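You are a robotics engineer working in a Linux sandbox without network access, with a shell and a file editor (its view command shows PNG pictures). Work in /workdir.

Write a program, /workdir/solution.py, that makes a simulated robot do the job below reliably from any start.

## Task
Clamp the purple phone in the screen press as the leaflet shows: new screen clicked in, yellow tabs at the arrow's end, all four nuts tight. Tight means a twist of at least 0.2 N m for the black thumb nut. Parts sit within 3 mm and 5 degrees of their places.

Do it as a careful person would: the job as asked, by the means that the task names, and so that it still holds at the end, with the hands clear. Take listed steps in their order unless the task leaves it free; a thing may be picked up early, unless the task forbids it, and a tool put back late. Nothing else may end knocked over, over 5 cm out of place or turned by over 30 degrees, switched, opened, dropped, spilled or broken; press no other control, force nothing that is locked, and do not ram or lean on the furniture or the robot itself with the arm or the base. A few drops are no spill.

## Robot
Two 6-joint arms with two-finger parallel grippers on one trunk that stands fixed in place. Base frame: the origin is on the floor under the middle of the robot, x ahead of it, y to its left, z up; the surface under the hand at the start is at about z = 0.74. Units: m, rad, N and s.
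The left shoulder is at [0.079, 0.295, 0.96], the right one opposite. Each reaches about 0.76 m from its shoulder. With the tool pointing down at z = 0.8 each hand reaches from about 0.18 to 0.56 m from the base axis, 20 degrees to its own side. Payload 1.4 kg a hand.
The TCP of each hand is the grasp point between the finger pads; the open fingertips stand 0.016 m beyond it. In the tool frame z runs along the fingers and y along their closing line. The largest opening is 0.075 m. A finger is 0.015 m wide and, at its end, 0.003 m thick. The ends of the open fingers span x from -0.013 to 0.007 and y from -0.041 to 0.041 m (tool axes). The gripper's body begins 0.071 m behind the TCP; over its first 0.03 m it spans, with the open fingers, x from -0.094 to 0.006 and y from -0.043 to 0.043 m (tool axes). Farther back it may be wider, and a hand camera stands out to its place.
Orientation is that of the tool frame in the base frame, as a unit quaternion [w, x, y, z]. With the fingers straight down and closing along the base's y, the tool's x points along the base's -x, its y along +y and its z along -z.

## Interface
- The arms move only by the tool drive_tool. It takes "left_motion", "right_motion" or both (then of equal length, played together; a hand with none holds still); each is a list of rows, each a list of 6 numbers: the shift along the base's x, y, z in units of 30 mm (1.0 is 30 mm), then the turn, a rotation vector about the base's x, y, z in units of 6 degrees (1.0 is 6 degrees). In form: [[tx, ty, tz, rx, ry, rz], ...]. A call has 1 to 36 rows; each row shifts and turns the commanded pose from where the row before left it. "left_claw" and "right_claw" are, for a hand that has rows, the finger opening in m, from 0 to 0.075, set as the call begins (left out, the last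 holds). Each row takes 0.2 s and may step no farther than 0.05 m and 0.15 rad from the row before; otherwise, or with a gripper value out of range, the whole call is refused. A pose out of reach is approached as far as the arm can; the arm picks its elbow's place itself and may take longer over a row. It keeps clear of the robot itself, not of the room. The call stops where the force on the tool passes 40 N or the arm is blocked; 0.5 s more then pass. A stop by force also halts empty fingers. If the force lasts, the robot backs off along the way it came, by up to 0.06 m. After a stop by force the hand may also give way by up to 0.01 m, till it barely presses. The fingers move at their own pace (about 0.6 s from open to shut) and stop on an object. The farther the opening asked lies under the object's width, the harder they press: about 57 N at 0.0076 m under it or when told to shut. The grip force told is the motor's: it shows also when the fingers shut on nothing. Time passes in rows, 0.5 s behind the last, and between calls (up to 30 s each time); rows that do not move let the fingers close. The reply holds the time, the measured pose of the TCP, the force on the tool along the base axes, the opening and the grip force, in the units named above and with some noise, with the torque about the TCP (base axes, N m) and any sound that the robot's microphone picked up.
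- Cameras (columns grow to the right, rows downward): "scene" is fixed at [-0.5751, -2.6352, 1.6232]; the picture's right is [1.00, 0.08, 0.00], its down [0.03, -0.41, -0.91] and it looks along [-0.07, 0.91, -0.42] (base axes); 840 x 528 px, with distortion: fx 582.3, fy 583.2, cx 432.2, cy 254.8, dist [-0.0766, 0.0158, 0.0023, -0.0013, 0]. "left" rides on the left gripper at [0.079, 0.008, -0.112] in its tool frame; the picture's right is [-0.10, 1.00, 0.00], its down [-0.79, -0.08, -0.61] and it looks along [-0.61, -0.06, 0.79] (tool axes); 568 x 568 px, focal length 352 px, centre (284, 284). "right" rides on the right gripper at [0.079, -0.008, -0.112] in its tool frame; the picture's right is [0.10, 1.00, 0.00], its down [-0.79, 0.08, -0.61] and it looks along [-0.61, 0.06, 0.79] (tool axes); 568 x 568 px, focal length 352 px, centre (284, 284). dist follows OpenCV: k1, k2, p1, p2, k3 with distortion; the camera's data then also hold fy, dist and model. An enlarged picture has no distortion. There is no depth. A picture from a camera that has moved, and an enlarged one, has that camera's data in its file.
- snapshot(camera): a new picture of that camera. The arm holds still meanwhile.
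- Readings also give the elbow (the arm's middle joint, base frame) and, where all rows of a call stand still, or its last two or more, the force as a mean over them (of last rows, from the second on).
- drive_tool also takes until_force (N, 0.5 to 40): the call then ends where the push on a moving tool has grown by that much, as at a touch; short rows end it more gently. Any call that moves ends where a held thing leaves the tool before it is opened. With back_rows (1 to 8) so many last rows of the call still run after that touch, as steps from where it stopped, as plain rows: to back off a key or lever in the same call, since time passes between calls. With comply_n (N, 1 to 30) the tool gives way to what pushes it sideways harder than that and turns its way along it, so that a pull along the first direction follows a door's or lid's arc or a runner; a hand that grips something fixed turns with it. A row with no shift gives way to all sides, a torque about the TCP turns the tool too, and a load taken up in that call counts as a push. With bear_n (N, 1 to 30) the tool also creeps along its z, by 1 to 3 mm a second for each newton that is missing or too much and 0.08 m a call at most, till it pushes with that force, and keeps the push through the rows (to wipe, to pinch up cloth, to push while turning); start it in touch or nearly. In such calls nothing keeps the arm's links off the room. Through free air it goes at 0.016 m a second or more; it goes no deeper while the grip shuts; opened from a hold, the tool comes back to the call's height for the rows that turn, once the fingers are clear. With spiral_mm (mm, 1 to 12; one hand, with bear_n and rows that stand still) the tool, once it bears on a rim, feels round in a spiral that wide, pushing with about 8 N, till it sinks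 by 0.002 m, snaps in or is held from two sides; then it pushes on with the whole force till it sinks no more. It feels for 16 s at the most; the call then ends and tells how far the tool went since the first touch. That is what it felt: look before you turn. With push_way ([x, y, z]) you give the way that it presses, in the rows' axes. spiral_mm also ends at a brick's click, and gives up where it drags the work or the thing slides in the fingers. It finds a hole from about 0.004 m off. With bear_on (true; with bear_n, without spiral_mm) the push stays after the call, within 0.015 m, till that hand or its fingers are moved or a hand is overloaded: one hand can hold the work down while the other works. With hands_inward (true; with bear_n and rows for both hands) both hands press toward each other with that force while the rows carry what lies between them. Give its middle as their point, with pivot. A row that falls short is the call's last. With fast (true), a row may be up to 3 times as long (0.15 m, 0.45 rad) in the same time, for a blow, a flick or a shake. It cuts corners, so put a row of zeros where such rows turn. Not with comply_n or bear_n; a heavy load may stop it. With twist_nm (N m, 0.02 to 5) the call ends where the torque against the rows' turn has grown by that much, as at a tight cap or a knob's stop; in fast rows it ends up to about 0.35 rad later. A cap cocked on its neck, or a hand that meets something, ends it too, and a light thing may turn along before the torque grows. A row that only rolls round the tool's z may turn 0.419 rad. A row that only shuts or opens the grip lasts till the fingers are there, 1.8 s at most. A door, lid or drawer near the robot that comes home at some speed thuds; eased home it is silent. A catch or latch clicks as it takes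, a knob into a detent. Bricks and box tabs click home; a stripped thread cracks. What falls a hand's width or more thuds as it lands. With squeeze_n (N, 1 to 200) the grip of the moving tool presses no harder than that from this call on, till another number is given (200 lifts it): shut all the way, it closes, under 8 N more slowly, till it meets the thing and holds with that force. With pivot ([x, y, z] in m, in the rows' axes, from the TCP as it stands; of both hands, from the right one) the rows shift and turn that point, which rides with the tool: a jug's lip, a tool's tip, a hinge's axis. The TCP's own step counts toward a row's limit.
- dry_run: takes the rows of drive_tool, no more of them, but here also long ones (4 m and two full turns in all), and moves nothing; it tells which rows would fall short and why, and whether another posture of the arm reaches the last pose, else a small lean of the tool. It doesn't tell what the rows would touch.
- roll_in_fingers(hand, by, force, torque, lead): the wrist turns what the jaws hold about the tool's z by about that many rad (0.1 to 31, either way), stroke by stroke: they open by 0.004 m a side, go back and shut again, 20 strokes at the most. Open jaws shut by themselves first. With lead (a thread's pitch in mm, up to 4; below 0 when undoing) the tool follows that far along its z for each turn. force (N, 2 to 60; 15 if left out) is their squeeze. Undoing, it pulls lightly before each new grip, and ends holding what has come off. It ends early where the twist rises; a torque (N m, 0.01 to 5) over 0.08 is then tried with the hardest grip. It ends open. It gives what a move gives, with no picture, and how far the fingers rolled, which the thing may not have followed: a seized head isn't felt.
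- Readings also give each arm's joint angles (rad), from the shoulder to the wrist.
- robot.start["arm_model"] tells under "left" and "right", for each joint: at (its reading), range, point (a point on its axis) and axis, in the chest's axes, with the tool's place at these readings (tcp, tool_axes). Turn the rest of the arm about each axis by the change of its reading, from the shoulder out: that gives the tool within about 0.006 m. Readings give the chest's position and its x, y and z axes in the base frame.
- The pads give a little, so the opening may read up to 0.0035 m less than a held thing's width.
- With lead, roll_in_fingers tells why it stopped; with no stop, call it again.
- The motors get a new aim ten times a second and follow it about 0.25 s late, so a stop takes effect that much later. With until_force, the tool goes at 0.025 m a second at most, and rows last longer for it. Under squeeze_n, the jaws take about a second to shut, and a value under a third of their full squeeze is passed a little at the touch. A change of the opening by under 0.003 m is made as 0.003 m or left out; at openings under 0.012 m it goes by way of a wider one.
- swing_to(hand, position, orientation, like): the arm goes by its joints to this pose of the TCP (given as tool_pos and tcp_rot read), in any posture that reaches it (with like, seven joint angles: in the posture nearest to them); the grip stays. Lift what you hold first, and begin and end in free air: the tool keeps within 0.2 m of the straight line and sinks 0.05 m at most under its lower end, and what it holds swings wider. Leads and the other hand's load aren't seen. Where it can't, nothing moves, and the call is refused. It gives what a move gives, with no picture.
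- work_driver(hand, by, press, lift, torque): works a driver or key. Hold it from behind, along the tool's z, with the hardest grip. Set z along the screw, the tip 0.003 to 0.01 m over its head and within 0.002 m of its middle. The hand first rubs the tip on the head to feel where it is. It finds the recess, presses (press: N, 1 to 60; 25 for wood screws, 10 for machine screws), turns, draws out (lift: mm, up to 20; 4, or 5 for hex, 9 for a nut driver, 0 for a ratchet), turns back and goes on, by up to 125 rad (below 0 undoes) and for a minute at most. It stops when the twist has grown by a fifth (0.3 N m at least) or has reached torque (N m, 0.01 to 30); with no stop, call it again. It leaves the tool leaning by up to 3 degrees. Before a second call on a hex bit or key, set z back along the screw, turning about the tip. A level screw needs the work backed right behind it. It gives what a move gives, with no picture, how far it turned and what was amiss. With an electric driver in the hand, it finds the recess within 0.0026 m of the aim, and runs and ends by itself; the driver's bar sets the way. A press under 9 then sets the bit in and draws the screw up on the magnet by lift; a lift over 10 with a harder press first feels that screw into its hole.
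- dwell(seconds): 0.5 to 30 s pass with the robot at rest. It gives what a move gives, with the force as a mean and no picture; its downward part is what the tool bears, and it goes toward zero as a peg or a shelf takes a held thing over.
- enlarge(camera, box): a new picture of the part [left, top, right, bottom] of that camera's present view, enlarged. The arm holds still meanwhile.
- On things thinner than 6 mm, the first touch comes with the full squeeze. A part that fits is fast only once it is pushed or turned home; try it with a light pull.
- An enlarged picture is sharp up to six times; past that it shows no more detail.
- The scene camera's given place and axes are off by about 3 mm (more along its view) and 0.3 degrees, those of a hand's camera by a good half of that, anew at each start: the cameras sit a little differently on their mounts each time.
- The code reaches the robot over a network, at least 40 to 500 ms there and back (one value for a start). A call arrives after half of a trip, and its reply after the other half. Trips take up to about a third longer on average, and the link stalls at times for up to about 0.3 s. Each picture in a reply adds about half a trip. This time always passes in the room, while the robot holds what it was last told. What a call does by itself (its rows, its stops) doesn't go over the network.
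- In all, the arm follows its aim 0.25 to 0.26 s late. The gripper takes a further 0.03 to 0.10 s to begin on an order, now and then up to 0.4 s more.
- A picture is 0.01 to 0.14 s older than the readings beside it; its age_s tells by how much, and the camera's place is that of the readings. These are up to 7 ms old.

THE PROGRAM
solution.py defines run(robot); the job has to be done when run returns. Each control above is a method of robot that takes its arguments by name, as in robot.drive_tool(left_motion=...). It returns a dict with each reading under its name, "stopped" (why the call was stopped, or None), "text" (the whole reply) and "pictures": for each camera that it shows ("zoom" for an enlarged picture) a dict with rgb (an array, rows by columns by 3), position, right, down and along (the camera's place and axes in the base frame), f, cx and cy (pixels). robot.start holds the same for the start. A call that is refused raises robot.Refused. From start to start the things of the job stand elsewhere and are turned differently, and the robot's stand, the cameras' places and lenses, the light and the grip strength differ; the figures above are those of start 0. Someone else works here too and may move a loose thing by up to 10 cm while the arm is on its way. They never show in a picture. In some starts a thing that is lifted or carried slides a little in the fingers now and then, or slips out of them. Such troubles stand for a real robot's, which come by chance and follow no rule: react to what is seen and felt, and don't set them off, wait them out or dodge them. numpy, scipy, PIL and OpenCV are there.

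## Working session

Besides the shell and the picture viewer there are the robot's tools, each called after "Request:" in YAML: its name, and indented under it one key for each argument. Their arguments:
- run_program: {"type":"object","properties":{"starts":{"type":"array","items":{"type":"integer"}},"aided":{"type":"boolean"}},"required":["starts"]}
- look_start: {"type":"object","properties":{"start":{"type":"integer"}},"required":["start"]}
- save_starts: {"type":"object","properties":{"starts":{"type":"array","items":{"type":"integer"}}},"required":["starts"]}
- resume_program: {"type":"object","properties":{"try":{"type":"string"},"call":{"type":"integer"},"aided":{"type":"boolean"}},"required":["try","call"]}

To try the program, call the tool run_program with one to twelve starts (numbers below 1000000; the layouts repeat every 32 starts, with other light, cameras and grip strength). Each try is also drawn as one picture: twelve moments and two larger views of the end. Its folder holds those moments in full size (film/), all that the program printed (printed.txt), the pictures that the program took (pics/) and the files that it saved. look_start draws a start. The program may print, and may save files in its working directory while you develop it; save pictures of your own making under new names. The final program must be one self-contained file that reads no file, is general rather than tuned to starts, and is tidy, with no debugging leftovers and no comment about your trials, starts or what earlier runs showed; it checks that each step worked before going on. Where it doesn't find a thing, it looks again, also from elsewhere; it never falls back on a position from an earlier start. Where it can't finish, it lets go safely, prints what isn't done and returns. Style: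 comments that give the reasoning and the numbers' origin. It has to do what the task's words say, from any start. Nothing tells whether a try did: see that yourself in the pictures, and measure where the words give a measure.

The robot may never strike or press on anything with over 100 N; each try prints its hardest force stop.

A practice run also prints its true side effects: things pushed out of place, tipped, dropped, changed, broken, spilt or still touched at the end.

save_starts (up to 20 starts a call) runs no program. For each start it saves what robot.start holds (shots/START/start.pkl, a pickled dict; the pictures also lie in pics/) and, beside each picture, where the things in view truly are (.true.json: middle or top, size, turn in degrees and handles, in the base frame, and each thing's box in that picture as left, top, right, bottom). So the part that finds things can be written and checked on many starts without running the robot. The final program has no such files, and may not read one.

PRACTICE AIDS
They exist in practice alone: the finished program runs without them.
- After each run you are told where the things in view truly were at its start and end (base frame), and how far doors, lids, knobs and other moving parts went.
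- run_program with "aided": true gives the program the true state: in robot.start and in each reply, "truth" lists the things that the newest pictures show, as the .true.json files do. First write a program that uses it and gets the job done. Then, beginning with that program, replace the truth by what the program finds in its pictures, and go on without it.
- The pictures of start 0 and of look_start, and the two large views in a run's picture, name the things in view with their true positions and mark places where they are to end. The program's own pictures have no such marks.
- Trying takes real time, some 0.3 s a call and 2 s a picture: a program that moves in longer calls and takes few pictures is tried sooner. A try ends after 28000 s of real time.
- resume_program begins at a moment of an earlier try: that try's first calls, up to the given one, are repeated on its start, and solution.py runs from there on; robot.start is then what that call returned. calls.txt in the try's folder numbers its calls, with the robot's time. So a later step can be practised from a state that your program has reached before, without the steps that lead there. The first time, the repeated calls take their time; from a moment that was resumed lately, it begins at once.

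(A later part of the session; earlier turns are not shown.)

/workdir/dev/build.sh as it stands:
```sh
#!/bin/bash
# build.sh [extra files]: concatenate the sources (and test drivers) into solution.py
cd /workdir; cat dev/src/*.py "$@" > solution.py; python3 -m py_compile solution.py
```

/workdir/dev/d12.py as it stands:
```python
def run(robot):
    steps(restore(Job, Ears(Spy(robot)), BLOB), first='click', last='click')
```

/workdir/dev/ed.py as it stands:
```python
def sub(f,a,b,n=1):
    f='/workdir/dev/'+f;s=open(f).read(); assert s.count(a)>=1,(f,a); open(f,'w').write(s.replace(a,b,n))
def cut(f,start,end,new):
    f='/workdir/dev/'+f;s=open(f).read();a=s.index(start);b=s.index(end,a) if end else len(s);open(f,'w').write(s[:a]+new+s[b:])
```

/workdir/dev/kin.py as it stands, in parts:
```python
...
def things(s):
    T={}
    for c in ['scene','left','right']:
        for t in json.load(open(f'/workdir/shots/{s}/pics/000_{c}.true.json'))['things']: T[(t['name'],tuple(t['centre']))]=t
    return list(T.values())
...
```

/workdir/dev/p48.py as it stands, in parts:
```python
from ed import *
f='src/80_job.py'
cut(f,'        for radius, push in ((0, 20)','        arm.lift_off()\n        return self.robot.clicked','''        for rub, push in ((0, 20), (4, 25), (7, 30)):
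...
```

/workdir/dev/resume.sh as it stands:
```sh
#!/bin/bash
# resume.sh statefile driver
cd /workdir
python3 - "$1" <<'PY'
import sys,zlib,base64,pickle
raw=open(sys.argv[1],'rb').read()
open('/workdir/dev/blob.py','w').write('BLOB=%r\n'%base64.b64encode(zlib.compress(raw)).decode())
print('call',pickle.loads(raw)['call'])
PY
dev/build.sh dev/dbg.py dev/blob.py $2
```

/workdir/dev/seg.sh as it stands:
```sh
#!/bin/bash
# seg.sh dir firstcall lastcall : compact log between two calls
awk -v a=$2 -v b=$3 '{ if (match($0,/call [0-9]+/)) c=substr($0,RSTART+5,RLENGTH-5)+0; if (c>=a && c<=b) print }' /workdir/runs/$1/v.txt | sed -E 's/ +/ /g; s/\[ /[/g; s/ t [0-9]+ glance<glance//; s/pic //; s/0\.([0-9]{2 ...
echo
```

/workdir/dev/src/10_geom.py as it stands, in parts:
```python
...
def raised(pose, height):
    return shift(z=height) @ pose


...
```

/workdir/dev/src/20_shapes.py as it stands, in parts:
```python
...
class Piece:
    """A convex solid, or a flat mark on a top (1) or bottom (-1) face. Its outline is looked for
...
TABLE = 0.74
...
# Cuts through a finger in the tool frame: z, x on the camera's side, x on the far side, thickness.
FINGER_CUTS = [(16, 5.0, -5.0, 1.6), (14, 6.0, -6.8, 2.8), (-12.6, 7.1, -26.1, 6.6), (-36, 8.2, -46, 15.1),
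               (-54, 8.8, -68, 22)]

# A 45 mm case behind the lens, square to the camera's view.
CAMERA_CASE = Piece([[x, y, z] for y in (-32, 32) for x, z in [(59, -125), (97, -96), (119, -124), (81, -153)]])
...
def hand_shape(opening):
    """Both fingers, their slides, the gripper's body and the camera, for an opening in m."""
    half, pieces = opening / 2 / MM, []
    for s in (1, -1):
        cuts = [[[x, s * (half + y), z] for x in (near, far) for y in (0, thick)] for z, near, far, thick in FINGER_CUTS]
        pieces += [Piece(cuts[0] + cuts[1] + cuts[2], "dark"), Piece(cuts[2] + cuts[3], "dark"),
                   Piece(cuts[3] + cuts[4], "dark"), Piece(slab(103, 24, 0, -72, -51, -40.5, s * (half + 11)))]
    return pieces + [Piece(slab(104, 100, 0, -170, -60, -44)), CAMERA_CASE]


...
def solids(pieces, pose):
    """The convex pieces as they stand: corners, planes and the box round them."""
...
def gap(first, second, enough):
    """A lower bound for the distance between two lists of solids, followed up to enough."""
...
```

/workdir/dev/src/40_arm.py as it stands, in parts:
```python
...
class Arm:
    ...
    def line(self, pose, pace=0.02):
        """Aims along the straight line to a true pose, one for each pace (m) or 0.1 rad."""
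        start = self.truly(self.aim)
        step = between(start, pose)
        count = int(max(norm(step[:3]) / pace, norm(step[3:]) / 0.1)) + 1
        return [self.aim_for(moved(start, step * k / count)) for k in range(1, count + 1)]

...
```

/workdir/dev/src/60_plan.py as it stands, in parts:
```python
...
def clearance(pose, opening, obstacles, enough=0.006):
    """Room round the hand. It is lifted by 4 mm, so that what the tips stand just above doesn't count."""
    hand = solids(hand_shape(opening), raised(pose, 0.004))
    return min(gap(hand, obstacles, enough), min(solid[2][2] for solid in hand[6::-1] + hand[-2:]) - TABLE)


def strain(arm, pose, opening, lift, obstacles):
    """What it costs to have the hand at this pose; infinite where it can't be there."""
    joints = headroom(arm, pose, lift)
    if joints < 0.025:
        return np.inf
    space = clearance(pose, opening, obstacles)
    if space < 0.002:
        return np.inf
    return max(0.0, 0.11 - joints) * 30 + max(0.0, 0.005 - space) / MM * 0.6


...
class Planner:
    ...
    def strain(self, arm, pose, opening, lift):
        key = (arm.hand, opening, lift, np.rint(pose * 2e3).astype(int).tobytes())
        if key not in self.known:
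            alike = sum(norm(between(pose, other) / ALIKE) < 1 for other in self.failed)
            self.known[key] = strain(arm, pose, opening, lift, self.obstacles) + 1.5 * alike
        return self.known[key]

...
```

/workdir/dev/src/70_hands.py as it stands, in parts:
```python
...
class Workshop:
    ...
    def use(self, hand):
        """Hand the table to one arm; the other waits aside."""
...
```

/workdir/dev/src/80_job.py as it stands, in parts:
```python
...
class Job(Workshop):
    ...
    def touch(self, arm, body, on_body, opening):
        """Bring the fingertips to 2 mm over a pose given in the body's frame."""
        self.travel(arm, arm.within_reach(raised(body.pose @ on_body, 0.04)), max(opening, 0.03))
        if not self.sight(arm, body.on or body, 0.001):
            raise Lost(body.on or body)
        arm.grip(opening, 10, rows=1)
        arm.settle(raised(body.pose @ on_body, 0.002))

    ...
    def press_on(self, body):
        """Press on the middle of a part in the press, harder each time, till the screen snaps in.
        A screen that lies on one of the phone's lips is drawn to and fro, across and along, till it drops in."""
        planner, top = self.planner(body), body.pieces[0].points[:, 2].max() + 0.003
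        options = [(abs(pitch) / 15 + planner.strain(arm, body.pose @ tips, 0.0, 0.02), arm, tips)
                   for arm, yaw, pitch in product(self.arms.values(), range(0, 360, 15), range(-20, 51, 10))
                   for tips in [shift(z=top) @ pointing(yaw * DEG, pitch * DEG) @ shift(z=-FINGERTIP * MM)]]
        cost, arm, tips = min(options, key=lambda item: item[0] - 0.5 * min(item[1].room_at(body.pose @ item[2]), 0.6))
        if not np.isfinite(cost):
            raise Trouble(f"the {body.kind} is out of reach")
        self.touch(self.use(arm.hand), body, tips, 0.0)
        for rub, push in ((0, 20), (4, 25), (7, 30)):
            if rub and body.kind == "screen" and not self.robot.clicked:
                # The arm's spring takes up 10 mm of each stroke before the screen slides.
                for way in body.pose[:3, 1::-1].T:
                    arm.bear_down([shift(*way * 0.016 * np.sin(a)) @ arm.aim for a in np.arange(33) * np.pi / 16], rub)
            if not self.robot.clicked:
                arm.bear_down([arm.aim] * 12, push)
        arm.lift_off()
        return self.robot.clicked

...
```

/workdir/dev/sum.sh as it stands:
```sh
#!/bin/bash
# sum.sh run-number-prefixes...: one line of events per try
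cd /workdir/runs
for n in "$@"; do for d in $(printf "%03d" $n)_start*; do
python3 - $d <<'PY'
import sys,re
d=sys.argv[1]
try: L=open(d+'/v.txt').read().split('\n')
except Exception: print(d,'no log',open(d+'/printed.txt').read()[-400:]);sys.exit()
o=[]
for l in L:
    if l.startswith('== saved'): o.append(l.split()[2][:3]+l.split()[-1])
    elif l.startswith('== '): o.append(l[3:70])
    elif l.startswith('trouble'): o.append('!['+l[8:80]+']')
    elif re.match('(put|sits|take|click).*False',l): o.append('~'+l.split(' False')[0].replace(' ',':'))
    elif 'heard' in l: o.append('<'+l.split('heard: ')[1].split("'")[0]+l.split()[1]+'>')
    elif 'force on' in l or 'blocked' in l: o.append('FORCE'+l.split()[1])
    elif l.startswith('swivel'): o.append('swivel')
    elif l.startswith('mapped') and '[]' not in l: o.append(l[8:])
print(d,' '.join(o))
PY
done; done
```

```bash
cd /workdir/dev; grep -v "pic\|settle" ../runs/047_start7/v.txt | sed -E 's/ +/ /g' | cut -c1-200
```

```text
 tool [ 0.5 -0.1 -1. -0. -0. 0.1] phone:0.77 base:0.95 stop:0.96 stop:0.98
 tool [-0.9 -2.3 0.3 -0.2 -0.2 -0.1] phone:0.80 base:0.98 stop:0.93 stop:0.95
PROBE x 8 0 stud in tool [-13.6 1.4 9.3] w 0.0 F [ 2.6 -1.9 2.4] lag [-4.4 0.1 1.2]
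 tool [-1.4 -2.8 0.3 -0.3 -0. -0.2] phone:0.79 base:0.96 stop:0.92 stop:0.92
PROBE x 8 0 stud in tool [-12.4 0.7 10.3] w 0.0 F [ 6.2 -4.4 3.8] lag [-10.9 -2.5 2.8]
 tool [ 0.3 -1.4 0.3 -0.2 -0.2 -0.1] phone:0.87 base:0.96 stop:0.93 stop:0.95
PROBE x 16 0 stud in tool [-20.4 0.1 1.5] w 0.0 F [-4.1 0.9 1.5] lag [-4.3 -0.5 1.5]
 tool [-0.6 -2.6 0.6 -0.3 -0.1 -0.2] phone:0.86 base:0.97 stop:0.91 stop:0.92
PROBE x 16 0 stud in tool [-20. 0. 1.8] w 0.0 F [-8.8 1.3 0.7] lag [-10. -1.3 2.3]
 tool [ 0.1 -2.1 0. -0.2 -0.1 -0.2] phone:0.83 base:0.96 stop:0.91 stop:0.91
PROBE x 24 0 stud in tool [-27.5 2.2 -6.1] w 0.0 F [-2.5 -0.9 1.2] lag [-1.8 -0.6 2. ]
 tool [-0.2 -2.5 0.3 -0.3 -0.1 -0.2] phone:0.87 base:0.95 stop:0.88 stop:0.89
PROBE x 24 0 stud in tool [-26. 1.6 -4.6] w 0.0 F [ 3.8 -3.3 4.3] lag [-7.9 -3. 3.9]
 tool [ 0.2 -1.1 0.1 -0.1 -0.1 -0.1] phone:0.65 base:0.93 stop:1.00 stop:0.85
PROBE x 32 0 stud in tool [-35.8 0.1 -16. ] w 0.0 F [ 4.5 -1.8 0.6] lag [-2.1 -0.2 0.4]
 tool [-0.2 -1.9 0.3 -0.3 -0. -0.1] phone:0.95 base:0.94 stop:1.00 stop:0.89
PROBE x 32 0 stud in tool [-34.3 0.1 -14.3] w 0.0 F [ 5.1 -1.9 3.8] lag [-8. -0.9 2.5]
 tool [ 0.6 -1.2 0.5 -0. -0.2 -0.1] base:0.87 stop:1.00 stop:0.84
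PROBE x 40 0 stud in tool [-42.5 0.9 -22.9] w 0.0 F [-6. 2.2 0.7] lag [-0.1 -0.1 0.6]
 tool [-0.2 -1.7 0.2 -0.2 0. -0.1] base:0.86 stop:1.00 stop:0.92
PROBE x 40 0 stud in tool [-41.5 0.1 -22.3] w 0.0 F [ 4.6 -2.4 3.7] lag [-6.4 -1. 3.1]
 tool [ 0.7 -0.5 -0. -0.2 -0.1 -0. ] base:0.82 stop:1.00 stop:0.92
PROBE x 48 0 stud in tool [-51.3 0.8 -32. ] w 0.0 F [-1.8 -0.5 0.2] lag [-0. -0.3 -0.2]
 tool [ 0.2 -1.2 0.3 -0.2 -0.1 -0.1] base:0.85 stop:1.00 stop:0.93
PROBE x 48 0 stud in tool [-48.4 -0.2 -30.8] w 0.0 F [-5.8 0.9 2.9] lag [-4.8 -0. 1.7]
 tool [ 0.6 1.3 0.5 0. -0. 0.2] phone:0.60 screen:1.00 base:0.81 stop:0.86 stop:0.67
 tool [-0.7 -0.7 0.1 -0.1 0.2 -0.1] screen:1.00 base:0.81 stop:0.84 stop:0.86
PROBE y 12 0 stud in tool [-1.1 6.7 3.4] w 0.0 F [ 5.7 -3.1 -0.1] lag [-5.1 -0.2 -0.6]
 tool [-1.7 -1.8 0.2 -0. 0.3 -0.1] screen:1.00 base:0.81 stop:0.82 stop:1.00
PROBE y 12 0 stud in tool [-1.5 6.6 3.8] w 0.0 F [ 0.2 -1.8 1.9] lag [-12.5 -1.2 -0.2]
 tool [-0.7 -0.2 0. 0. 0.2 -0.1] screen:1.00 base:0.90 stop:0.88
PROBE y 22 0 stud in tool [-0.9 8.6 -6.8] w 0.0 F [ 2.7 -1.9 0.3] lag [-4.2 -0.5 -0.7]
 tool [-1.5 -1.2 -0.1 0. 0.2 -0.1] screen:1.00 base:0.90 stop:0.86
PROBE y 22 0 stud in tool [-1.3 8.5 -6.4] w 0.0 F [ 6.5 -5.7 2.1] lag [-11.4 -0.4 -0.1]
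 tool [-0.5 -0.6 -0.2 0. 0. -0.1] screen:1.00 base:0.93 stop:0.92
PROBE y 32 0 stud in tool [ 0.1 11.1 -15.5] w 0.0 F [-5.9 2.3 -0.9] lag [-3.3 -0.4 0.8]
 tool [-1.3 -1.4 -0.3 -0. 0.2 -0.1] screen:1.00 base:0.89 stop:0.91
PROBE y 32 0 stud in tool [ -0.4 11.1 -15.9] w 0.0 F [-3.5 -0.8 1.8] lag [-11.2 -1.5 0.6]
 tool [-0.9 -0.5 -0.3 0.1 0.1 -0.1] screen:1.00 base:0.70 stop:0.92
PROBE y 45 0 stud in tool [ -0.6 16.7 -29.8] w 0.0 F [-5. 1.3 -0.6] lag [-4.9 -0.1 -0.2]
 tool [-1.5 -1.1 0.1 0.1 0.2 -0.2] screen:1.00 base:0.74 stop:0.88
PROBE y 45 0 stud in tool [ -0.8 16.3 -29. ] w 0.0 F [-9.5 -0.7 0.2] lag [-13.6 -1.7 0.2]
 tool [-0.7 -0.2 0.3 -0. 0.1 -0.2] screen:1.00 base:0.69 stop:0.88
PROBE y 32 15 stud in tool [-16.1 11.7 -16.9] w 0.0 F [-5.5 1.3 -1.4] lag [-4.5 -0.4 -1. ]
 tool [-1.5 -1.2 0.6 -0.1 0.3 -0.2] screen:1.00 base:0.69 stop:0.88
PROBE y 32 15 stud in tool [-16.1 11.3 -15.9] w 0.0 F [-9.9 1.1 0.2] lag [-11.8 -0.8 0.4]
 tool [-0.8 -0.5 -0. 0. 0.2 -0.1] screen:1.00 base:0.67 stop:0.86
PROBE y 45 25 stud in tool [-26.3 16.9 -30.2] w 0.0 F [ 5.3 -3.7 0.4] lag [-5.9 -0. -0.7]
 tool [-1.3 -1.2 0.4 -0. 0.2 -0.2] screen:1.00 base:0.67 stop:0.81
PROBE y 45 25 stud in tool [-26.2 16.3 -28.9] w 0.0 F [-9.7 0.3 2.4] lag [-14. -1.1 0.6]
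```

```bash
cd /workdir/dev; cat t14.py t42.py; grep -n "hand_shape" src/*.py *.py | grep -v "^p[0-9]" | cut -c1-170
```

```text
from truthworld import *
def describe(g):
    R = g.pose[:3, :3]
    return f'p{np.arctan2(-R[2,0],-R[2,2])/DEG:.0f}'+('l' if abs(R[2,1])>.01 else '')+('s' if g.approach is not g.pose else '')
for s in (map(int,sys.argv[1:]) if sys.argv[1:] else range(32)):
    w=truth_world(s);base=w.world.of_kind('base')[0];o=f'{s:2d}';t0=time.time()
    seats={'stop':[flat(-k*(PIN_X+STOP_HOLE_X)*MM,0,PLATE_TOP*MM,(k<0)*np.pi) for k in (1,-1)],'phone':[shift(z=.022)],'screen':[shift(z=.0315)],
      'pad':[flat(0,0,.031,a) for a in (0,np.pi)],'plate':[flat(0,0,.039,a) for a in (0,np.pi)],'bar':[flat(x,0,.049,a) for x in(-.036,.036) for a in (np.pi/2,-np.pi/2)]}
    lifts=dict(stop=.015,phone=.023,screen=.014,pad=.014,plate=.008,bar=.024)
    for k in seats:
        for b in w.world.of_kind(k):
            T=[(0,base.pose@p) for p in seats[k]];far=max(p[0,3] for _,p in T);T=[t for t in T if t[1][0,3]>far-1e-4]
            P=Planner(w.arms.values(),k,w.obstacles(b));way=P.direct(b.pose,T,lifts[k]);tag=''
            if way.cost>4:
                r=P.relayed(b.pose,w.free.spots(k,[x for x in w.world.bodies if x is not b]),T,lifts[k],way.cost-2)
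                if r.arm: tag=f'{r.arm.hand[0]}{r.cost:.0f}{describe(r.grasp)}>';way=P.direct(r.target,T,lifts[k])
            if way.cost>2 or tag: o+=f' {k[:3]}:{tag}'+(f'{way.arm.hand[0]}{way.cost:.0f}{describe(way.grasp)}' if way.arm else 'X')
            b.pose=T[way.index or 0][1];seats[k]=[p for p in seats[k] if norm(apply(base.pose@p,[0,0,0])-b.pose[:3,3])>.01]
    print(o,f'{time.time()-t0:.0f}s',flush=True)
from truthworld import *
def describe(g):
    R = g.pose[:3, :3]
    return f'p{np.arctan2(-R[2,0],-R[2,2])/DEG:.0f}'+('l' if abs(R[2,1])>.01 else '')+('s' if g.approach is not g.pose else '')
# nuts: plan each loose nut (with stand-up) onto the far stud
for s in (map(int,sys.argv[1:]) if sys.argv[1:] else range(32)):
    w=truth_world(s,Job);o=f'{s:2d}';t0=time.time()
    for k in ('phone','screen','pad','plate','bar','stop'):
        for b in w.world.of_kind(k): w.world.bodies.remove(b)
    for poses,b in zip(sorted(SEATS['nut'],key=lambda p:-(w.base.pose@p[0])[0,3]),w.loose('nut')):
        got=[]
        w.set_down=lambda way,body:(got.append(way),setattr(body,'pose',levelled(way.target,0) if tilt_of(way.target)<30*DEG else way.target))
        w.carry=lambda way,body,*a:(got.append(way),True)[1];w.sits=lambda *a:True
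        o+=f' |{b.pose[0,3]:.2f}T{tilt_of(b.pose)/DEG:.0f}:'
        try:
            for _ in range(4):
                if w.bring(b,poses): break
        except Trouble as t: o+='X'+str(t)
        o+='>'.join(f'{g.arm.hand[0]}{g.cost:.0f}' for g in got)
        b.pose=w.base.pose@poses[0]
    print(o,f'{time.time()-t0:.0f}s',flush=True)
src/20_shapes.py:100:def hand_shape(opening):
src/40_arm.py:204:        fingers = hand_shape(round(self.width + (PAD_GIVE if self.held else 0), 4))
src/60_plan.py:41:        if skew and (kind == "stop" or gap(solids(hand_shape(OPEN), raised(askew, height * MM)), body, 0.01) < 0.002):
src/60_plan.py:86:    hand = solids(hand_shape(opening), raised(pose, 0.004))
src/70_hands.py:72:            moving = solids(hand_shape(opening), raised(pose, height))
src/70_hands.py:232:        tried, pads = [], solids(hand_shape(round(arm.width / 2, 3))[:1], view.tool)
src/70_hands.py:371:            under = -apply(inv(arm.in_hand), hand_shape(OPEN)[0].points)[:, 2].min()
env.py:12:    return View(dict(rgb=e['rgb'],f=e['f'],cx=e['c'][0],cy=e['c'][1]),a.tool,a.mount,hand_shape(round(a.width,4)),a.gain)
show.py:6:    return View(dict(rgb=rgb,f=e['f'],cx=e['c'][0],cy=e['c'][1]),e['tool'].copy(),e['mount'],hand_shape(round(e['width']+(0.001 if e['held'] is not None else 0)
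t35.py:12:    S=[s[0] for s in solids(hand_shape(.075),p)]
t35.py:15:PT=[solids(hand_shape(.075),p) for h,p,_ in D]
t41.py:7:        print(describe(g),round(a.room_at(p),3),round(headroom(a,p,.015),3),round(clearance(p,g.after,ob)/MM,1),round(clearance(p,g.after,solids(w.base.pieces,po
```

```bash
cd /workdir/dev; (python3 t14.py $(seq 0 15) > /tmp/a0.txt & python3 t14.py $(seq 16 31) > /tmp/a1.txt; wait)
cat > p49.py <<'EOF'
from ed import *
f='src/20_shapes.py'
cut(f,'FINGER_CUTS = [','# A 45 mm case','''FINGER_CUTS = ((16, 5.0, -5.0, 1.6), (14, 6.0, -6.8, 2.8), (-12.6, 7.1, -26.1, 6.6), (-36, 8.2, -46, 15.1),
               (-54, 8.8, -68, 22))
# For keeping clear of things. Felt against a stud, the far side is solid out to a straight line.
# The last 6 mm are left off, so that what the tips stand just above doesn't count.
SOLID_CUTS = ((10, 6.1, -9.7, 3.4), (-12.6, 7.1, -30.2, 6.6), (-36, 8.2, -51.6, 15.1), (-54, 8.8, -68, 22))

''')
sub(f,'def hand_shape(opening):','def hand_shape(opening, profile=FINGER_CUTS):')
sub(f,'for z, near, far, thick in FINGER_CUTS]','for z, near, far, thick in profile]')
sub(f,'''[Piece(cuts[0] + cuts[1] + cuts[2], "dark"), Piece(cuts[2] + cuts[3], "dark"),
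                   Piece(cuts[3] + cuts[4], "dark"),''','''[Piece(np.vstack(cuts[:-2]), "dark"), Piece(cuts[-3] + cuts[-2], "dark"),
                   Piece(cuts[-2] + cuts[-1], "dark"),''')
f='src/60_plan.py'
cut(f,'    """Room round the hand. It is lifted','def strain(','''    """Room round the hand and under it."""
    hand = solids(hand_shape(opening, SOLID_CUTS), pose)
    return min(gap(hand, obstacles, enough), min(solid[2][2] for solid in hand) - TABLE)


''')
f='src/80_job.py'
sub(f,'body.pieces[0].points[:, 2].max() + 0.003','body.pieces[0].points[:, 2].max()')
sub(f,'self.touch(self.use(arm.hand), body, tips, 0.0)','self.touch(self.use(arm.hand), body, raised(tips, 0.003), 0.0)')
EOF
python3 p49.py; ./build.sh; (python3 t14.py $(seq 0 15) > /tmp/b0.txt & python3 t14.py $(seq 16 31) > /tmp/b1.txt; wait); cat /tmp/a0.txt /tmp/a1.txt > /tmp/a.txt;  cat /tmp/b0.txt /tmp/b1.txt > /tmp/b.txt; paste -d'\n' /tmp/a.txt /tmp/b.txt | sed -E 's/ [0-9]+s$//' | uniq
```

```text
 0 pla:r1p-0>l0p-0 bar:l3p40
 0 pla:r2p-0>l0p-0 bar:l3p40
 1 scr:l2p20 pad:l4p-10 pla:r3p30>l0p-0 bar:l3p50
 1 scr:l2p20 pad:l4p30 pla:r4p30>l1p-0 bar:l4p50
 2 sto:l2p10 pad:l3p30 pla:r1p10>l0p-0 bar:l3p40
 3 pad:l3p-0 pla:r2p-20>l0p-0 bar:l3p40
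 3 pad:l3p-0 pla:r3p-20>l0p-0 bar:l3p40
 4 pla:r3p40 bar:l3p50 bar:l2p30
 4 pla:r4p40 bar:r0p-0>l0p-0 bar:l2p30
 5 pla:r4p50 bar:l3p40
 5 pla:r3p-10>l0p-0 bar:l3p40
 6 pla:r4p40 bar:l2p30
 7 sto:l3p-0>l3p30 pho:l2p20 scr:l3p30 pad:l4p30 pla:r6p-20s>l2p30 bar:r3p40 bar:l3p50
 7 sto:l3p-0>l3p30 pho:l2p20 scr:l3p30 pad:l4p30 pla:r6p-20s>l2p30 bar:r3p40 bar:l4p50
 8
 9 sto:l4p-20 pla:l3p40
10 pho:l6p-0s scr:l3p-0s
10 pho:l4p-0>l2p10 scr:l3p10s
11 pla:r1p-10>l0p-0 bar:l3p40
12 sto:l3p20 sto:l2p10 pla:r0p-0>l0p-0 bar:r3p40 bar:l3p30
12 sto:l3p20 sto:l3p10 pla:r1p-0>l0p-0 bar:r3p40 bar:l3p30
13 sto:l3p20 sto:l2p10 pad:l3p30 pla:r7p50 bar:l4p50 bar:l3p40
13 sto:l3p20 sto:l3p10 pad:l3p30 pla:r7p50 bar:r3p20>l1p10 bar:l3p40
14 pad:l2p10
14
15 pho:l6p-10 scr:l3p-0
15 pho:l3p-0>l2p10 scr:l3p10s
16 pla:r2p30 bar:r1p-0>l1p10 bar:r2p-20
16 pla:r3p30 bar:r1p-0>l1p10 bar:r2p-20
17 sto:l2p10 pla:r2p-10>l0p-0
17 sto:l3p10 pla:r2p-10>l0p-0
18 bar:r3p-20
19 pad:l4p40 pla:l7p50s
19 pad:l5p30 pla:l7p50s
20 pla:r0p-0>l0p-0
21 scr:l3p30 pad:X pla:X bar:l6p50 bar:l3p40
21 scr:l3p30 pad:X pla:X bar:r7p50>l1p20 bar:l3p40
22 pad:l4p40 pla:l4p50
22 pad:l5p30 pla:l4p50
23 sto:l4p30 scr:l2p20 pad:l4p30 pla:r4p-10s>l1p20 bar:r5p50 bar:r3p40
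23 sto:l9p30l scr:l2p20 pad:l4p20 pla:r4p-10s>l1p20 bar:r5p50 bar:r3p40
24 sto:l2p10 pho:l4p-0>l2p10 scr:l4p-0s pla:r0p-0>l0p-0
24 sto:l3p10 pho:l3p-0>l2p10 scr:l2p-0>l1p10 pla:r1p-0>l0p-0
25 sto:l2p-0>l1p20 pad:l8p40s pla:l6p50s
25 sto:l2p-0>l1p20 pad:l8p50s pla:l8p50s
26 sto:l2p-0>l1p10 pho:l4p30 scr:l4p30 pad:X pla:X bar:r3p-10>l1p20 bar:r2p-0>l1p20
26 sto:l2p-0>l1p10 pho:l4p20 scr:l4p30 pad:X pla:X bar:r3p-10>l1p20 bar:r2p-0>l1p20
27 pla:r1p-10>l0p-0
27 pla:r2p-10>l0p-0
28 pho:l5p30s scr:l3p-10 pad:l3p30 pla:r5p-10s>l2p-10 bar:l4p40 bar:l3p40
28 pho:l5p30s scr:l4p-10 pad:l3p30 pla:r5p-10s>l2p30 bar:l4p40 bar:l3p40
29 sto:l4p30 pho:l5p-0>l3p10 scr:l8p30>l3p10 pad:l8p50s pla:X bar:r15p50>l11p50l
29 sto:l9p30l pho:l4p-0>l2p10 scr:l6p20>l2p10 pad:l8p50s pla:X bar:X
30 sto:X pho:l3p30 scr:l3p30 pad:X pla:X bar:X bar:r4p50
30 sto:X pho:l4p30 scr:l3p30 pad:X pla:X bar:X bar:r4p50
31 pad:l3p20 pla:l4p-20
31 pad:l2p20 pla:l4p40
```

```bash
cd /workdir/dev; ./resume.sh runs/043_start7/screen.state dev/d12.py
```

```text
call 185
```

Request:
resume_program:
  try: "043_start7"
  call: 185

```text
start 7: the program ran to its end; ended at 478 s after 14 calls; force stops 0; side effects: none; picture: runs/048_start7/film.png
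truly, at the start (base frame, m): screen press base middle [0.563, 0.097, 0.775], turned -77.0 degrees; purple phone middle [0.405, 0.348, 0.756], turned -69.0 degrees; yellow cushion pad middle [0.573, 0.413, 0.756], turned -69.0 degrees; pressure plate middle [0.593, -0.18, 0.757], turned -90.0 degrees; blue end stop middle [0.414, 0.12, 0.753], turned 48.0 degrees; red clamp bar middle [0.518, -0.18, 0.757], turned -90.0 degrees; blue end stop middle [0.386, 0.012, 0.753], turned -14.0 degrees; red clamp bar middle [0.463, -0.18, 0.757], turned -90.0 degrees; new black screen middle [0.489, 0.38, 0.753], turned -69.0 degrees; black thumb nut middle [0.32, -0.1, 0.748], turned -151.0 degrees; black thumb nut middle [0.331, -0.157, 0.748], turned 20.0 degrees; black thumb nut middle [0.332, -0.218, 0.748], turned -26.0 degrees; black thumb nut middle [0.522, -0.317, 0.748], turned 151.0 degrees; clamp rest middle [0.503, -0.18, 0.746], turned -90.0 degrees; phone rest middle [0.489, 0.38, 0.746], turned -69.0 degrees
truly, at the end (base frame, m): screen press base middle [0.563, 0.097, 0.775], turned -77.0 degrees; purple phone middle [0.564, 0.096, 0.766], turned -77.0 degrees; yellow cushion pad middle [0.573, 0.413, 0.756], turned -69.0 degrees; pressure plate middle [0.593, -0.18, 0.757], turned -90.0 degrees; blue end stop middle [0.548, 0.164, 0.769], turned 103.0 degrees; red clamp bar middle [0.518, -0.18, 0.757], turned -90.0 degrees; blue end stop middle [0.579, 0.03, 0.769], turned -77.0 degrees; red clamp bar middle [0.463, -0.18, 0.757], turned -90.0 degrees; new black screen middle [0.564, 0.096, 0.769], turned -77.0 degrees; black thumb nut middle [0.332, -0.218, 0.748], turned -26.0 degrees; black thumb nut middle [0.522, -0.317, 0.748], turned 151.0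 degrees; phone rest middle [0.489, 0.38, 0.746], turned -69.0 degrees; clamp rest middle [0.503, -0.18, 0.746], turned -90.0 degrees; screw stand middle [0.588, -0.64, 0.746], turned -90.0 degrees
```

```bash
cd /workdir/dev; ./sum.sh 48; sed -i "s/first='click'/first='screen'/" d12.py; ./resume.sh runs/043_start25/phone.state dev/d12.py
```

```text
048_start7 <snap193> cli195 DONE 195 11
call 151
```

Request:
resume_program:
  try: "043_start25"
  call: 151

```text
start 25: the program ran to its end; ended at 481 s after 60 calls; force stops 0; side effects: none; picture: runs/049_start25/film.png
truly, at the start (base frame, m): screen press base middle [0.563, 0.297, 0.775], turned 78.0 degrees; purple phone middle [0.409, 0.562, 0.756], turned -89.0 degrees; yellow cushion pad middle [0.589, 0.564, 0.756], turned -89.0 degrees; pressure plate middle [0.602, 0.028, 0.757], turned -88.0 degrees; blue end stop middle [0.358, 0.375, 0.753], turned -100.0 degrees; red clamp bar middle [0.527, 0.026, 0.757], turned -88.0 degrees; blue end stop middle [0.337, 0.129, 0.753], turned -10.0 degrees; red clamp bar middle [0.472, 0.024, 0.757], turned -88.0 degrees; new black screen middle [0.499, 0.563, 0.753], turned -89.0 degrees; black thumb nut middle [0.432, 0.065, 0.753], turned -71.0 degrees; black thumb nut middle [0.386, 0.034, 0.753], turned 99.0 degrees; black thumb nut middle [0.321, -0.114, 0.748], turned -40.0 degrees; black thumb nut middle [0.519, -0.11, 0.748], turned -175.0 degrees; clamp rest middle [0.512, 0.026, 0.746], turned -88.0 degrees; phone rest middle [0.499, 0.563, 0.746], turned -89.0 degrees
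truly, at the end (base frame, m): screen press base middle [0.563, 0.297, 0.775], turned 78.0 degrees; purple phone middle [0.564, 0.296, 0.766], turned 77.0 degrees; pressure plate middle [0.602, 0.028, 0.757], turned -88.0 degrees; blue end stop middle [0.578, 0.364, 0.769], turned 79.0 degrees; red clamp bar middle [0.527, 0.026, 0.757], turned -88.0 degrees; blue end stop middle [0.548, 0.229, 0.769], turned -103.0 degrees; red clamp bar middle [0.472, 0.024, 0.757], turned -88.0 degrees; new black screen middle [0.564, 0.296, 0.769], turned 77.0 degrees; black thumb nut middle [0.432, 0.065, 0.753], turned -71.0 degrees; black thumb nut middle [0.321, -0.114, 0.748], turned -40.0 degrees; black thumb nut middle [0.519, -0.11, 0.748], turned -175.0 degrees; knurled thumb screw middle [0.508, -0.585, 0.783], turned -90.0 degrees; phone rest middle [0.499, 0.563, 0.746], turned -89.0 degrees; yellow rear shell middle [0.508, -0.64, 0.771], turned -90.0 degrees; rugged cellphone middle [0.508, -0.64, 0.766], turned -90.0 degrees; screw stand middle [0.588, -0.44, 0.746], turned -90.0 degrees
```

```bash
cd /workdir/dev; ./sum.sh 49; ./seg.sh 049_start25 151 300 500
```

```text
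049_start25 scr193 <snap205> cli207 DONE 207 69
 [0 call 154]; tool [1.2 -1. 0.1 0. -0.2 -0.2] screen:.93 pad:1.00; settle left [-0.2 -0.4 -0.5 -0.1 0.3 -0.1] F [6.8 3.8 -1.4]
[1 call 158]; tool [-0.3 -0.1 -1.3 -0.1 0.1 0.1] screen:.96 pad:1.00; settle left [0.9 -0.2 0.7 0. -0.3 -0. ] F [-7.1 -3.9 0.8]; grip left 0.0 -> 0.0539 16.7 F [-3.1 -2.3 0.2]
[2 call 166]; tool [0.3 -1.4 -1.5 -0.1 0.1 -0.1] pad:.98 held .99 [-0.9 -0.1 -2.9 -0.2 -0.7 -0.1]; take screen True
[3 call 170]; tool [0.6 1.6 1.7 0.1 -0.2 0.2] phone:.85 stop:.75 base:.72 stop:.94 held .81 [3.6 0. 4.9 -0.2 -1.4 -0.1]; settle left [-0.2 -0.6 0.1 0.1 -0.3 -0.2] F [-7.2 0.1 0.6]
[4 call 173]; tool [0.7 0.2 0.8 0. -0.2 0. ] phone:.91 stop:.73 base:.73 stop:.98 held .77 [0.9 0.1 -0.5 -0.1 -1. -0.2]; misfit screen [1.3 1.8] [1. 0.7 0.9 -0.8 -0.3 0. ]; settle left [-0.1 -0.7 -0.3 0. -0. 0. ] F [4.4 -0.9 -0.3]
[5 call 180]; tool [0.5 0.3 1.2 0. -0.2 0. ] phone:.94 stop:.72 base:.75 stop:.98 held .73 [0.8 0.1 -0.3 -0.4 -0.6 -0.2]; misfit screen [1.2 1.4] [0.8 0.5 0.7 -0.6 -0.4 0.3]; settle left [-0.4 -0.3 -1.1 0. 0. -0.2] F [6.1 -0.2 -1.5]
[6 call 186]; tool [0.3 0.1 0.5 0. -0.1 0. ] phone:.89 stop:.75 base:.74 stop:1.00 held .71 [0. 0.1 -0. -0.2 -1.6 -0.1]; misfit screen [0.2 1.1] [0.1 -0.2 -0.7 -1.6 0.2 -0. ]; settle left [0.3 0.6 0.2 0. -0.1 -0.1] F [4.6 1.1 -0.5]
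[7 call 190]; tool [0.6 1. 0.5 -0. -0.1 0.1] phone:.74 stop:.70 base:.86 stop:.90 held 1.00 [-1.9 -0.3 -0.3 0. -0. 0.2]; misfit screen [0.4 0.9] [0.1 0.3 0.7 0. -0.3 -0.2]; put True; grip left 0.0611 -> 0.0617 0.0 F [-1. 0. 0.1]
[8 call 193]; tool [0.5 0.2 1. 0.1 -0.2 -0. ] phone:.73 stop:.60 base:.84 screen:.95 stop:.96; misfit screen [4.3 0.3] [-0.9 -4.2 0.2 -0.1 0. -0.1]; sits screen True .95; == saved screen at call 193
[9 call 196]; tool [0.9 -1.4 0.9 -0.1 -0.3 -0.1] phone:.54 stop:.97 base:.92 screen:1.00 stop:.87; grip left 0.0 -> 0.0 33.5 F [1.9 -0.3 1.1]; settle left [0.3 0.1 0.1 0.2 -0. 0.1] F [-6.6 0.2 0.4]; bear 20 {} z 782.8 F [-3.8 2.8 20.4] t 450; bear 4 {} z 786.8 F [6.3 0.9 6.7] t 458; bear 4 {} z 786.0 F [-7.1 -0.5 5.7] t 465; call 205 drive_tool stopped ['heard: snap']; bear 25 {} z 779.8 F [-2.7 3.5 25. ] t 468; click True; == saved click at call 207; == DONE 207 69; grip left 0.0639 -> 0.0639 0
```

```bash
cd /workdir/dev; cat pushes.py; python3 pushes.py 43 | cut -c1-260 | tail -40; ./seg.sh 043_start2 58 80 600
```

```text
import sys,re,glob
from collections import defaultdict
out=defaultdict(list)
for n in sys.argv[1:]:
  for f in sorted(glob.glob('/workdir/runs/%03d_start*/v.txt'%int(n))):
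    s=f.split('start')[1].split('/')[0];seq=[];want=False;kind=None;pitch='';al=0
    for l in open(f):
        m=re.match(r'plan (\w+) \w+ [\d.]+ yaw \S+ pitch (\S+).*to \[.* ([\d.]+) ?\]',l)
        if m and float(m[3])>750: kind,pitch=m[1],m[2]
        if l.startswith('take'): seq=[];al=0;kind=l.split()[1]
        if l.startswith('  settle'): al+=1
        if l.startswith('bear'): want='s' if 'spiral' in l else ''
        m=re.match(r'\s+misfit (\w+) \[\s*(\S+)\s+(\S+?)\s*\]',l)
        if m and want is not False: seq.append(want+m[3]);want=False
        if l.startswith('sits'):
            out[kind].append(f"{s}p{pitch}a{al}:{','.join(seq)}"+('' if 'True' in l else '!'));seq=[]
        if l.startswith('put False'): out[kind].append(f"{s}p{pitch}a{al}:{','.join(seq)}X")
for k,v in out.items(): print(k,' '.join(v))
stop 15p-0a3:-0.3 15p-0a3:-0.3 2p-0a2:12.3,12.4,s-7.3! 21p20a1:-0.5 21p-0a1:11.5,12.,s2. 23p30a3:-0.2 23p-0a1:-0.4 25p10a2:-0.7 25p10a6:-0.9 26p-0a2:-1.1 26p20a1:-0.5 7p30a1:-0.2 7p10a1:-0.7 8p-10a2:-0.2 8p-10a1:0.1
phone 15p-0a2:5. 21p10a1:4.4 23p20a1:1.1 25p10a1:4.3 26p30a2:-0.5 7p20a1:-0.9 8p10a1:10.6,-1.1
screen 15p-0a3: 21p30a2: 23p20a2: 25p10a7:! 25p-0a9:! 26p30a3: 7p20a6: 8p-0a4:
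pad 15p-0a1:-0.9 21p40a1:1.8 26p50a2:3.1 8p-0a1:1.
plate 15p30a1:-0.3 21p-0a2:0.4 26p50a2:2.1 8p20a1:-0.4
bar 15p10a1:7.7,-0.2 15p-0a1:20.6,20.4,s6.1,-1.5 21p40a1:0.6 21p10a2:7.8,-0.9 26p20a2:1.1 26p40a1:0.3 8p-0a1:20.7,20.6,s1.8 8p-0a1:4.6,-3.1
nut 15p-20a3:1.7 15p-0a1:1.2 15p-25a2:0.5 15p25a2:7.1,7.1,1.3 21p25a3:-0.1 21p-10a4:3.9 21p-20a1:0.5 21p30a4:0.3 26p30a1:0.6 26p30a1:0.5 26p30a1:0.3 26p30a2:4.5,0.3 8p-15a2:0.3 8p-0a1:-0.4 8p-10a1:-0.6 8p-15a1:-0.5
 [20 call 60]; tool [-1.3 0.5 -1.2 0.2 0.2 0. ] base:.89 held .96 [-0. -0. -0. -0. 0. 0.]; misfit stop [4.6 -1.6] [-3.7 2.6 -2.3 0.5 1.1 0.2]; settle left [0.5 -0.2 0.2 -0.1 -0. -0. ] F [-7. 3.7 -1. ]
[21 call 67]; tool [-0.1 0. 0.3 0. -0. 0. ] base:.91 held .99 [-0. -0. -0. -0. 0. -0.]; misfit stop [0.1 0.5] [0.1 0.1 0.5 -0.1 -0.1 -0. ]; bear 3 {} z 795.7 F [-7.3 3.7 2.4] t 139
[22 call 69]; tool [0.2 -0. 1.3 -0. -0.1 0. ] base:.92 held .99 [-0. -0. -0. -0. 0. 0.]; misfit stop [2.7 12.3] [-1.5 2.1 11.9 0.1 -0.6 0.1]; bear 4 {} z 796.4 F [2.7 -1.9 6.9] t 143
[23 call 71]; tool [-0. -0.2 0.6 0. -0.1 -0. ] base:.93 held .99 [-0. -0. -0. -0. 0. 0.]; misfit stop [2.8 12.4] [-1.5 2.2 12. 0.1 -0.6 -0. ]; call 72 drive_tool  in row 3 (left hand): the force on the tool passed its limit at 106 N (the reading []; bear 5 {'spiral_mm': 4} z 769.8 F [-29.5 12.6 13.1] t 158
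[24 call 73]; caught up base [7.1 -2.7 0. -0. -0. 0.1]; tool [2.3 -1.2 4.4 -0.3 -0.7 0. ] base:.76 held .03 [0. 0. 0. 0. 0. 0.]; misfit stop [7.8 -7.3] [2.2 6.1 -10. 3.7 -2.1 -2. ]; put True; grip left 0.075 -> 0.0751 0.1 F [-5.3 2.7 -4.5]; call 75 drive_tool  in row 7 (left hand): the arm was blocked; the commanded pose is now the measured []
[25 call 76]; tool [0. 0. 0. 0. 0. 0.] ; sits stop False 0.0; misfit stop [7.8 -7.3] [2.2 6.1 -10. 3.7 -2.1 -2. ]; plan stop left 2.9 yaw 180 pitch 10 lean 0 tip [-4.8 0. 11.9] to [519.9 127.4 756. ]; call 77 drive_tool stopped ['left hand out of reach, approached as far as the arm can: row 1 (row 1: joint 3, 4 at its end (1 is at the shoulder); short by 0.006 m and 0.052 rad)']
[26 call 78]; tool [0. 0. 0. 0. 0. 0.] ; trouble 78 lost sight of the stop; grip left 0.075 -> 0.0751 0.0 F [-5. 2.5 -2.8]; call 80 drive_tool stopped ['left hand out of reach, approached as far as the arm can: row 3 (row 3: joint 3, 4 at its end (1 is at the shoulder); short by 0.006 m and 0.017 rad)']; 
```

```bash
cd /workdir/dev; for f in ../runs/04[03]_start*/v.txt ../runs/038_start*/v.txt; do python3 - $f <<'EOF'
import sys,re
L=open(sys.argv[1]).read().split('\n');seq=[];n=0
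for l in L:
    l=re.sub(' +',' ',l)
    if l.startswith('take') or l.startswith('put'):
        if n>=3: print(sys.argv[1].split('/')[2],kind,' '.join(seq))
        seq=[];n=0
    if l.startswith(' misfit'):
        kind=l.split()[1]; v=re.findall(r'-?\d+\.\d*',l)
        m='(%s,%s z%s r%s)'%(v[2],v[3],v[1],v[7])
        if n==0: seq=[m]
        else: seq.append(m)
    if l.startswith('bear'): n+=1; seq.append('S' if 'spiral' in l else 'b')
    if l.startswith('click') or l.startswith('== '): n=0
EOF
done
```

```text
040_start10 stop (0.,0.4 z0.2 r0.1) b (-0.5,3. z12. r0.3) b (-0.1,2.9 z11.3 r-0.1) S (0.3,0.4 z0. r-0.5)
040_start10 bar (0.3,0.4 z-0.4 r-0.1) b (-0.7,-0.5 z7.2 r0.1) b (-0.6,-0.5 z7. r0.) S (-0.6,-1.2 z6.6 r0.2) b (-1.,-0.8 z7.3 r0.1) b (-0.9,-0.8 z7.1 r0.1) (-0.1,0.6 z-0.1 r0.3) b (1.5,1.5 z20.1 r0.3) b (1.6,1.9 z20.1 r0.4) S (-1.3,-2.4 z7.8 r0.2) b (-1.1,-2.2 z1.3 r-0.1)
040_start13 bar (0.2,-0.1 z-1.3 r0.1) b (1.8,-1. z5.4 r0.) b (1.7,-0.9 z5.3 r0.2) S (-2.9,-1.4 z6.3 r0.4) b (-3.1,-1.5 z6.1 r0.5) b (-2.4,-2. z4.6 r0.6) (-9.8,5.1 z-6.7 r0.5) (0.4,1.5 z0.1 r0.2) b (0.4,15.4 z28.5 r-0.4) b (0.3,15.4 z27.9 r-0.3)
040_start19 bar (-0.9,-0.1 z-0.6 r0.) b (0.8,0.8 z6.7 r-0.) b (0.6,0.8 z7.9 r0.1) S (-0.3,0.5 z1.4 r-0.1)
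040_start21 stop (0.4,0. z-0.8 r-0.) b (2.9,-1. z11.8 r0.1) b (3.6,-1.5 z12.1 r0.1) S (-0.3,0.3 z0.7 r-0.1)
040_start24 stop (0.,0.8 z-0.6 r0.1) b (0.1,1.1 z10.5 r0.) b (0.3,0.8 z10.2 r-0.) S (0.5,-1.2 z0. r-0.7)
040_start5 stop (0.4,-0.3 z1.5 r0.) b (2.2,-1.5 z12.5 r-0.) b (2.4,-2. z13. r0.) S (0.1,-0. z3.7 r-0.2)
040_start5 stop (-0.2,0.3 z-0.3 r-0.) b (-0.5,1.8 z11.8 r-0.) b (-0.3,1.8 z12. r-0.2) S (-0.2,0.1 z3.9 r-0.1)
040_start8 bar (0.5,-0.4 z-0.4 r-0.1) b (1.,-2. z20.5 r0.1) b (-0.1,-2.6 z20.4 r-0.1) S (-1.2,2. z7. r-0.2) b (-0.7,1.6 z0.7 r-0.1)
043_start15 bar (0.4,-0.7 z-0.9 r0.1) b (-1.1,-1.2 z20.6 r0.1) b (-1.,-0.9 z20.4 r0.2) S (3.1,0.3 z6.1 r-0.) b (1.6,-0.1 z-1.5 r-0.1)
043_start15 nut (0.3,0.3 z-0.4 r0.1) b (1.4,-0.7 z7.1 r0.4) b (1.2,-0.7 z7.1 r0.5) b (1.,1.9 z1.3 r0.3)
043_start2 stop (0.1,0.1 z0.5 r-0.) b (-1.5,2.1 z12.3 r0.1) b (-1.5,2.2 z12.4 r-0.) S (2.2,6.1 z-7.3 r-2.)
043_start21 stop (0.4,0.2 z-0.2 r-0.) b (1.7,-1.1 z11.5 r0.2) b (1.7,-1.6 z12. r0.2) S (-0.1,0.4 z2. r0.1)
043_start8 bar (-0.4,-0. z-0.6 r0.) b (0.3,-1.6 z20.7 r-0.1) b (-0.7,-2.2 z20.6 r-0.2) S (0.,0.9 z1.8 r-0.1)
038_start10 plate (-0.6,-0. z7.8 r-0.) b (11.3,-4.5 z3.9 r-0.7) S (11.5,-4.6 z4.5 r-0.6) (-0.5,0.5 z-1.4 r0.2) (-0.5,0.5 z6.6 r0.2) b (0.5,0.2 z0.1 r0.2) (0.5,0.2 z0.1 r0.2)
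```

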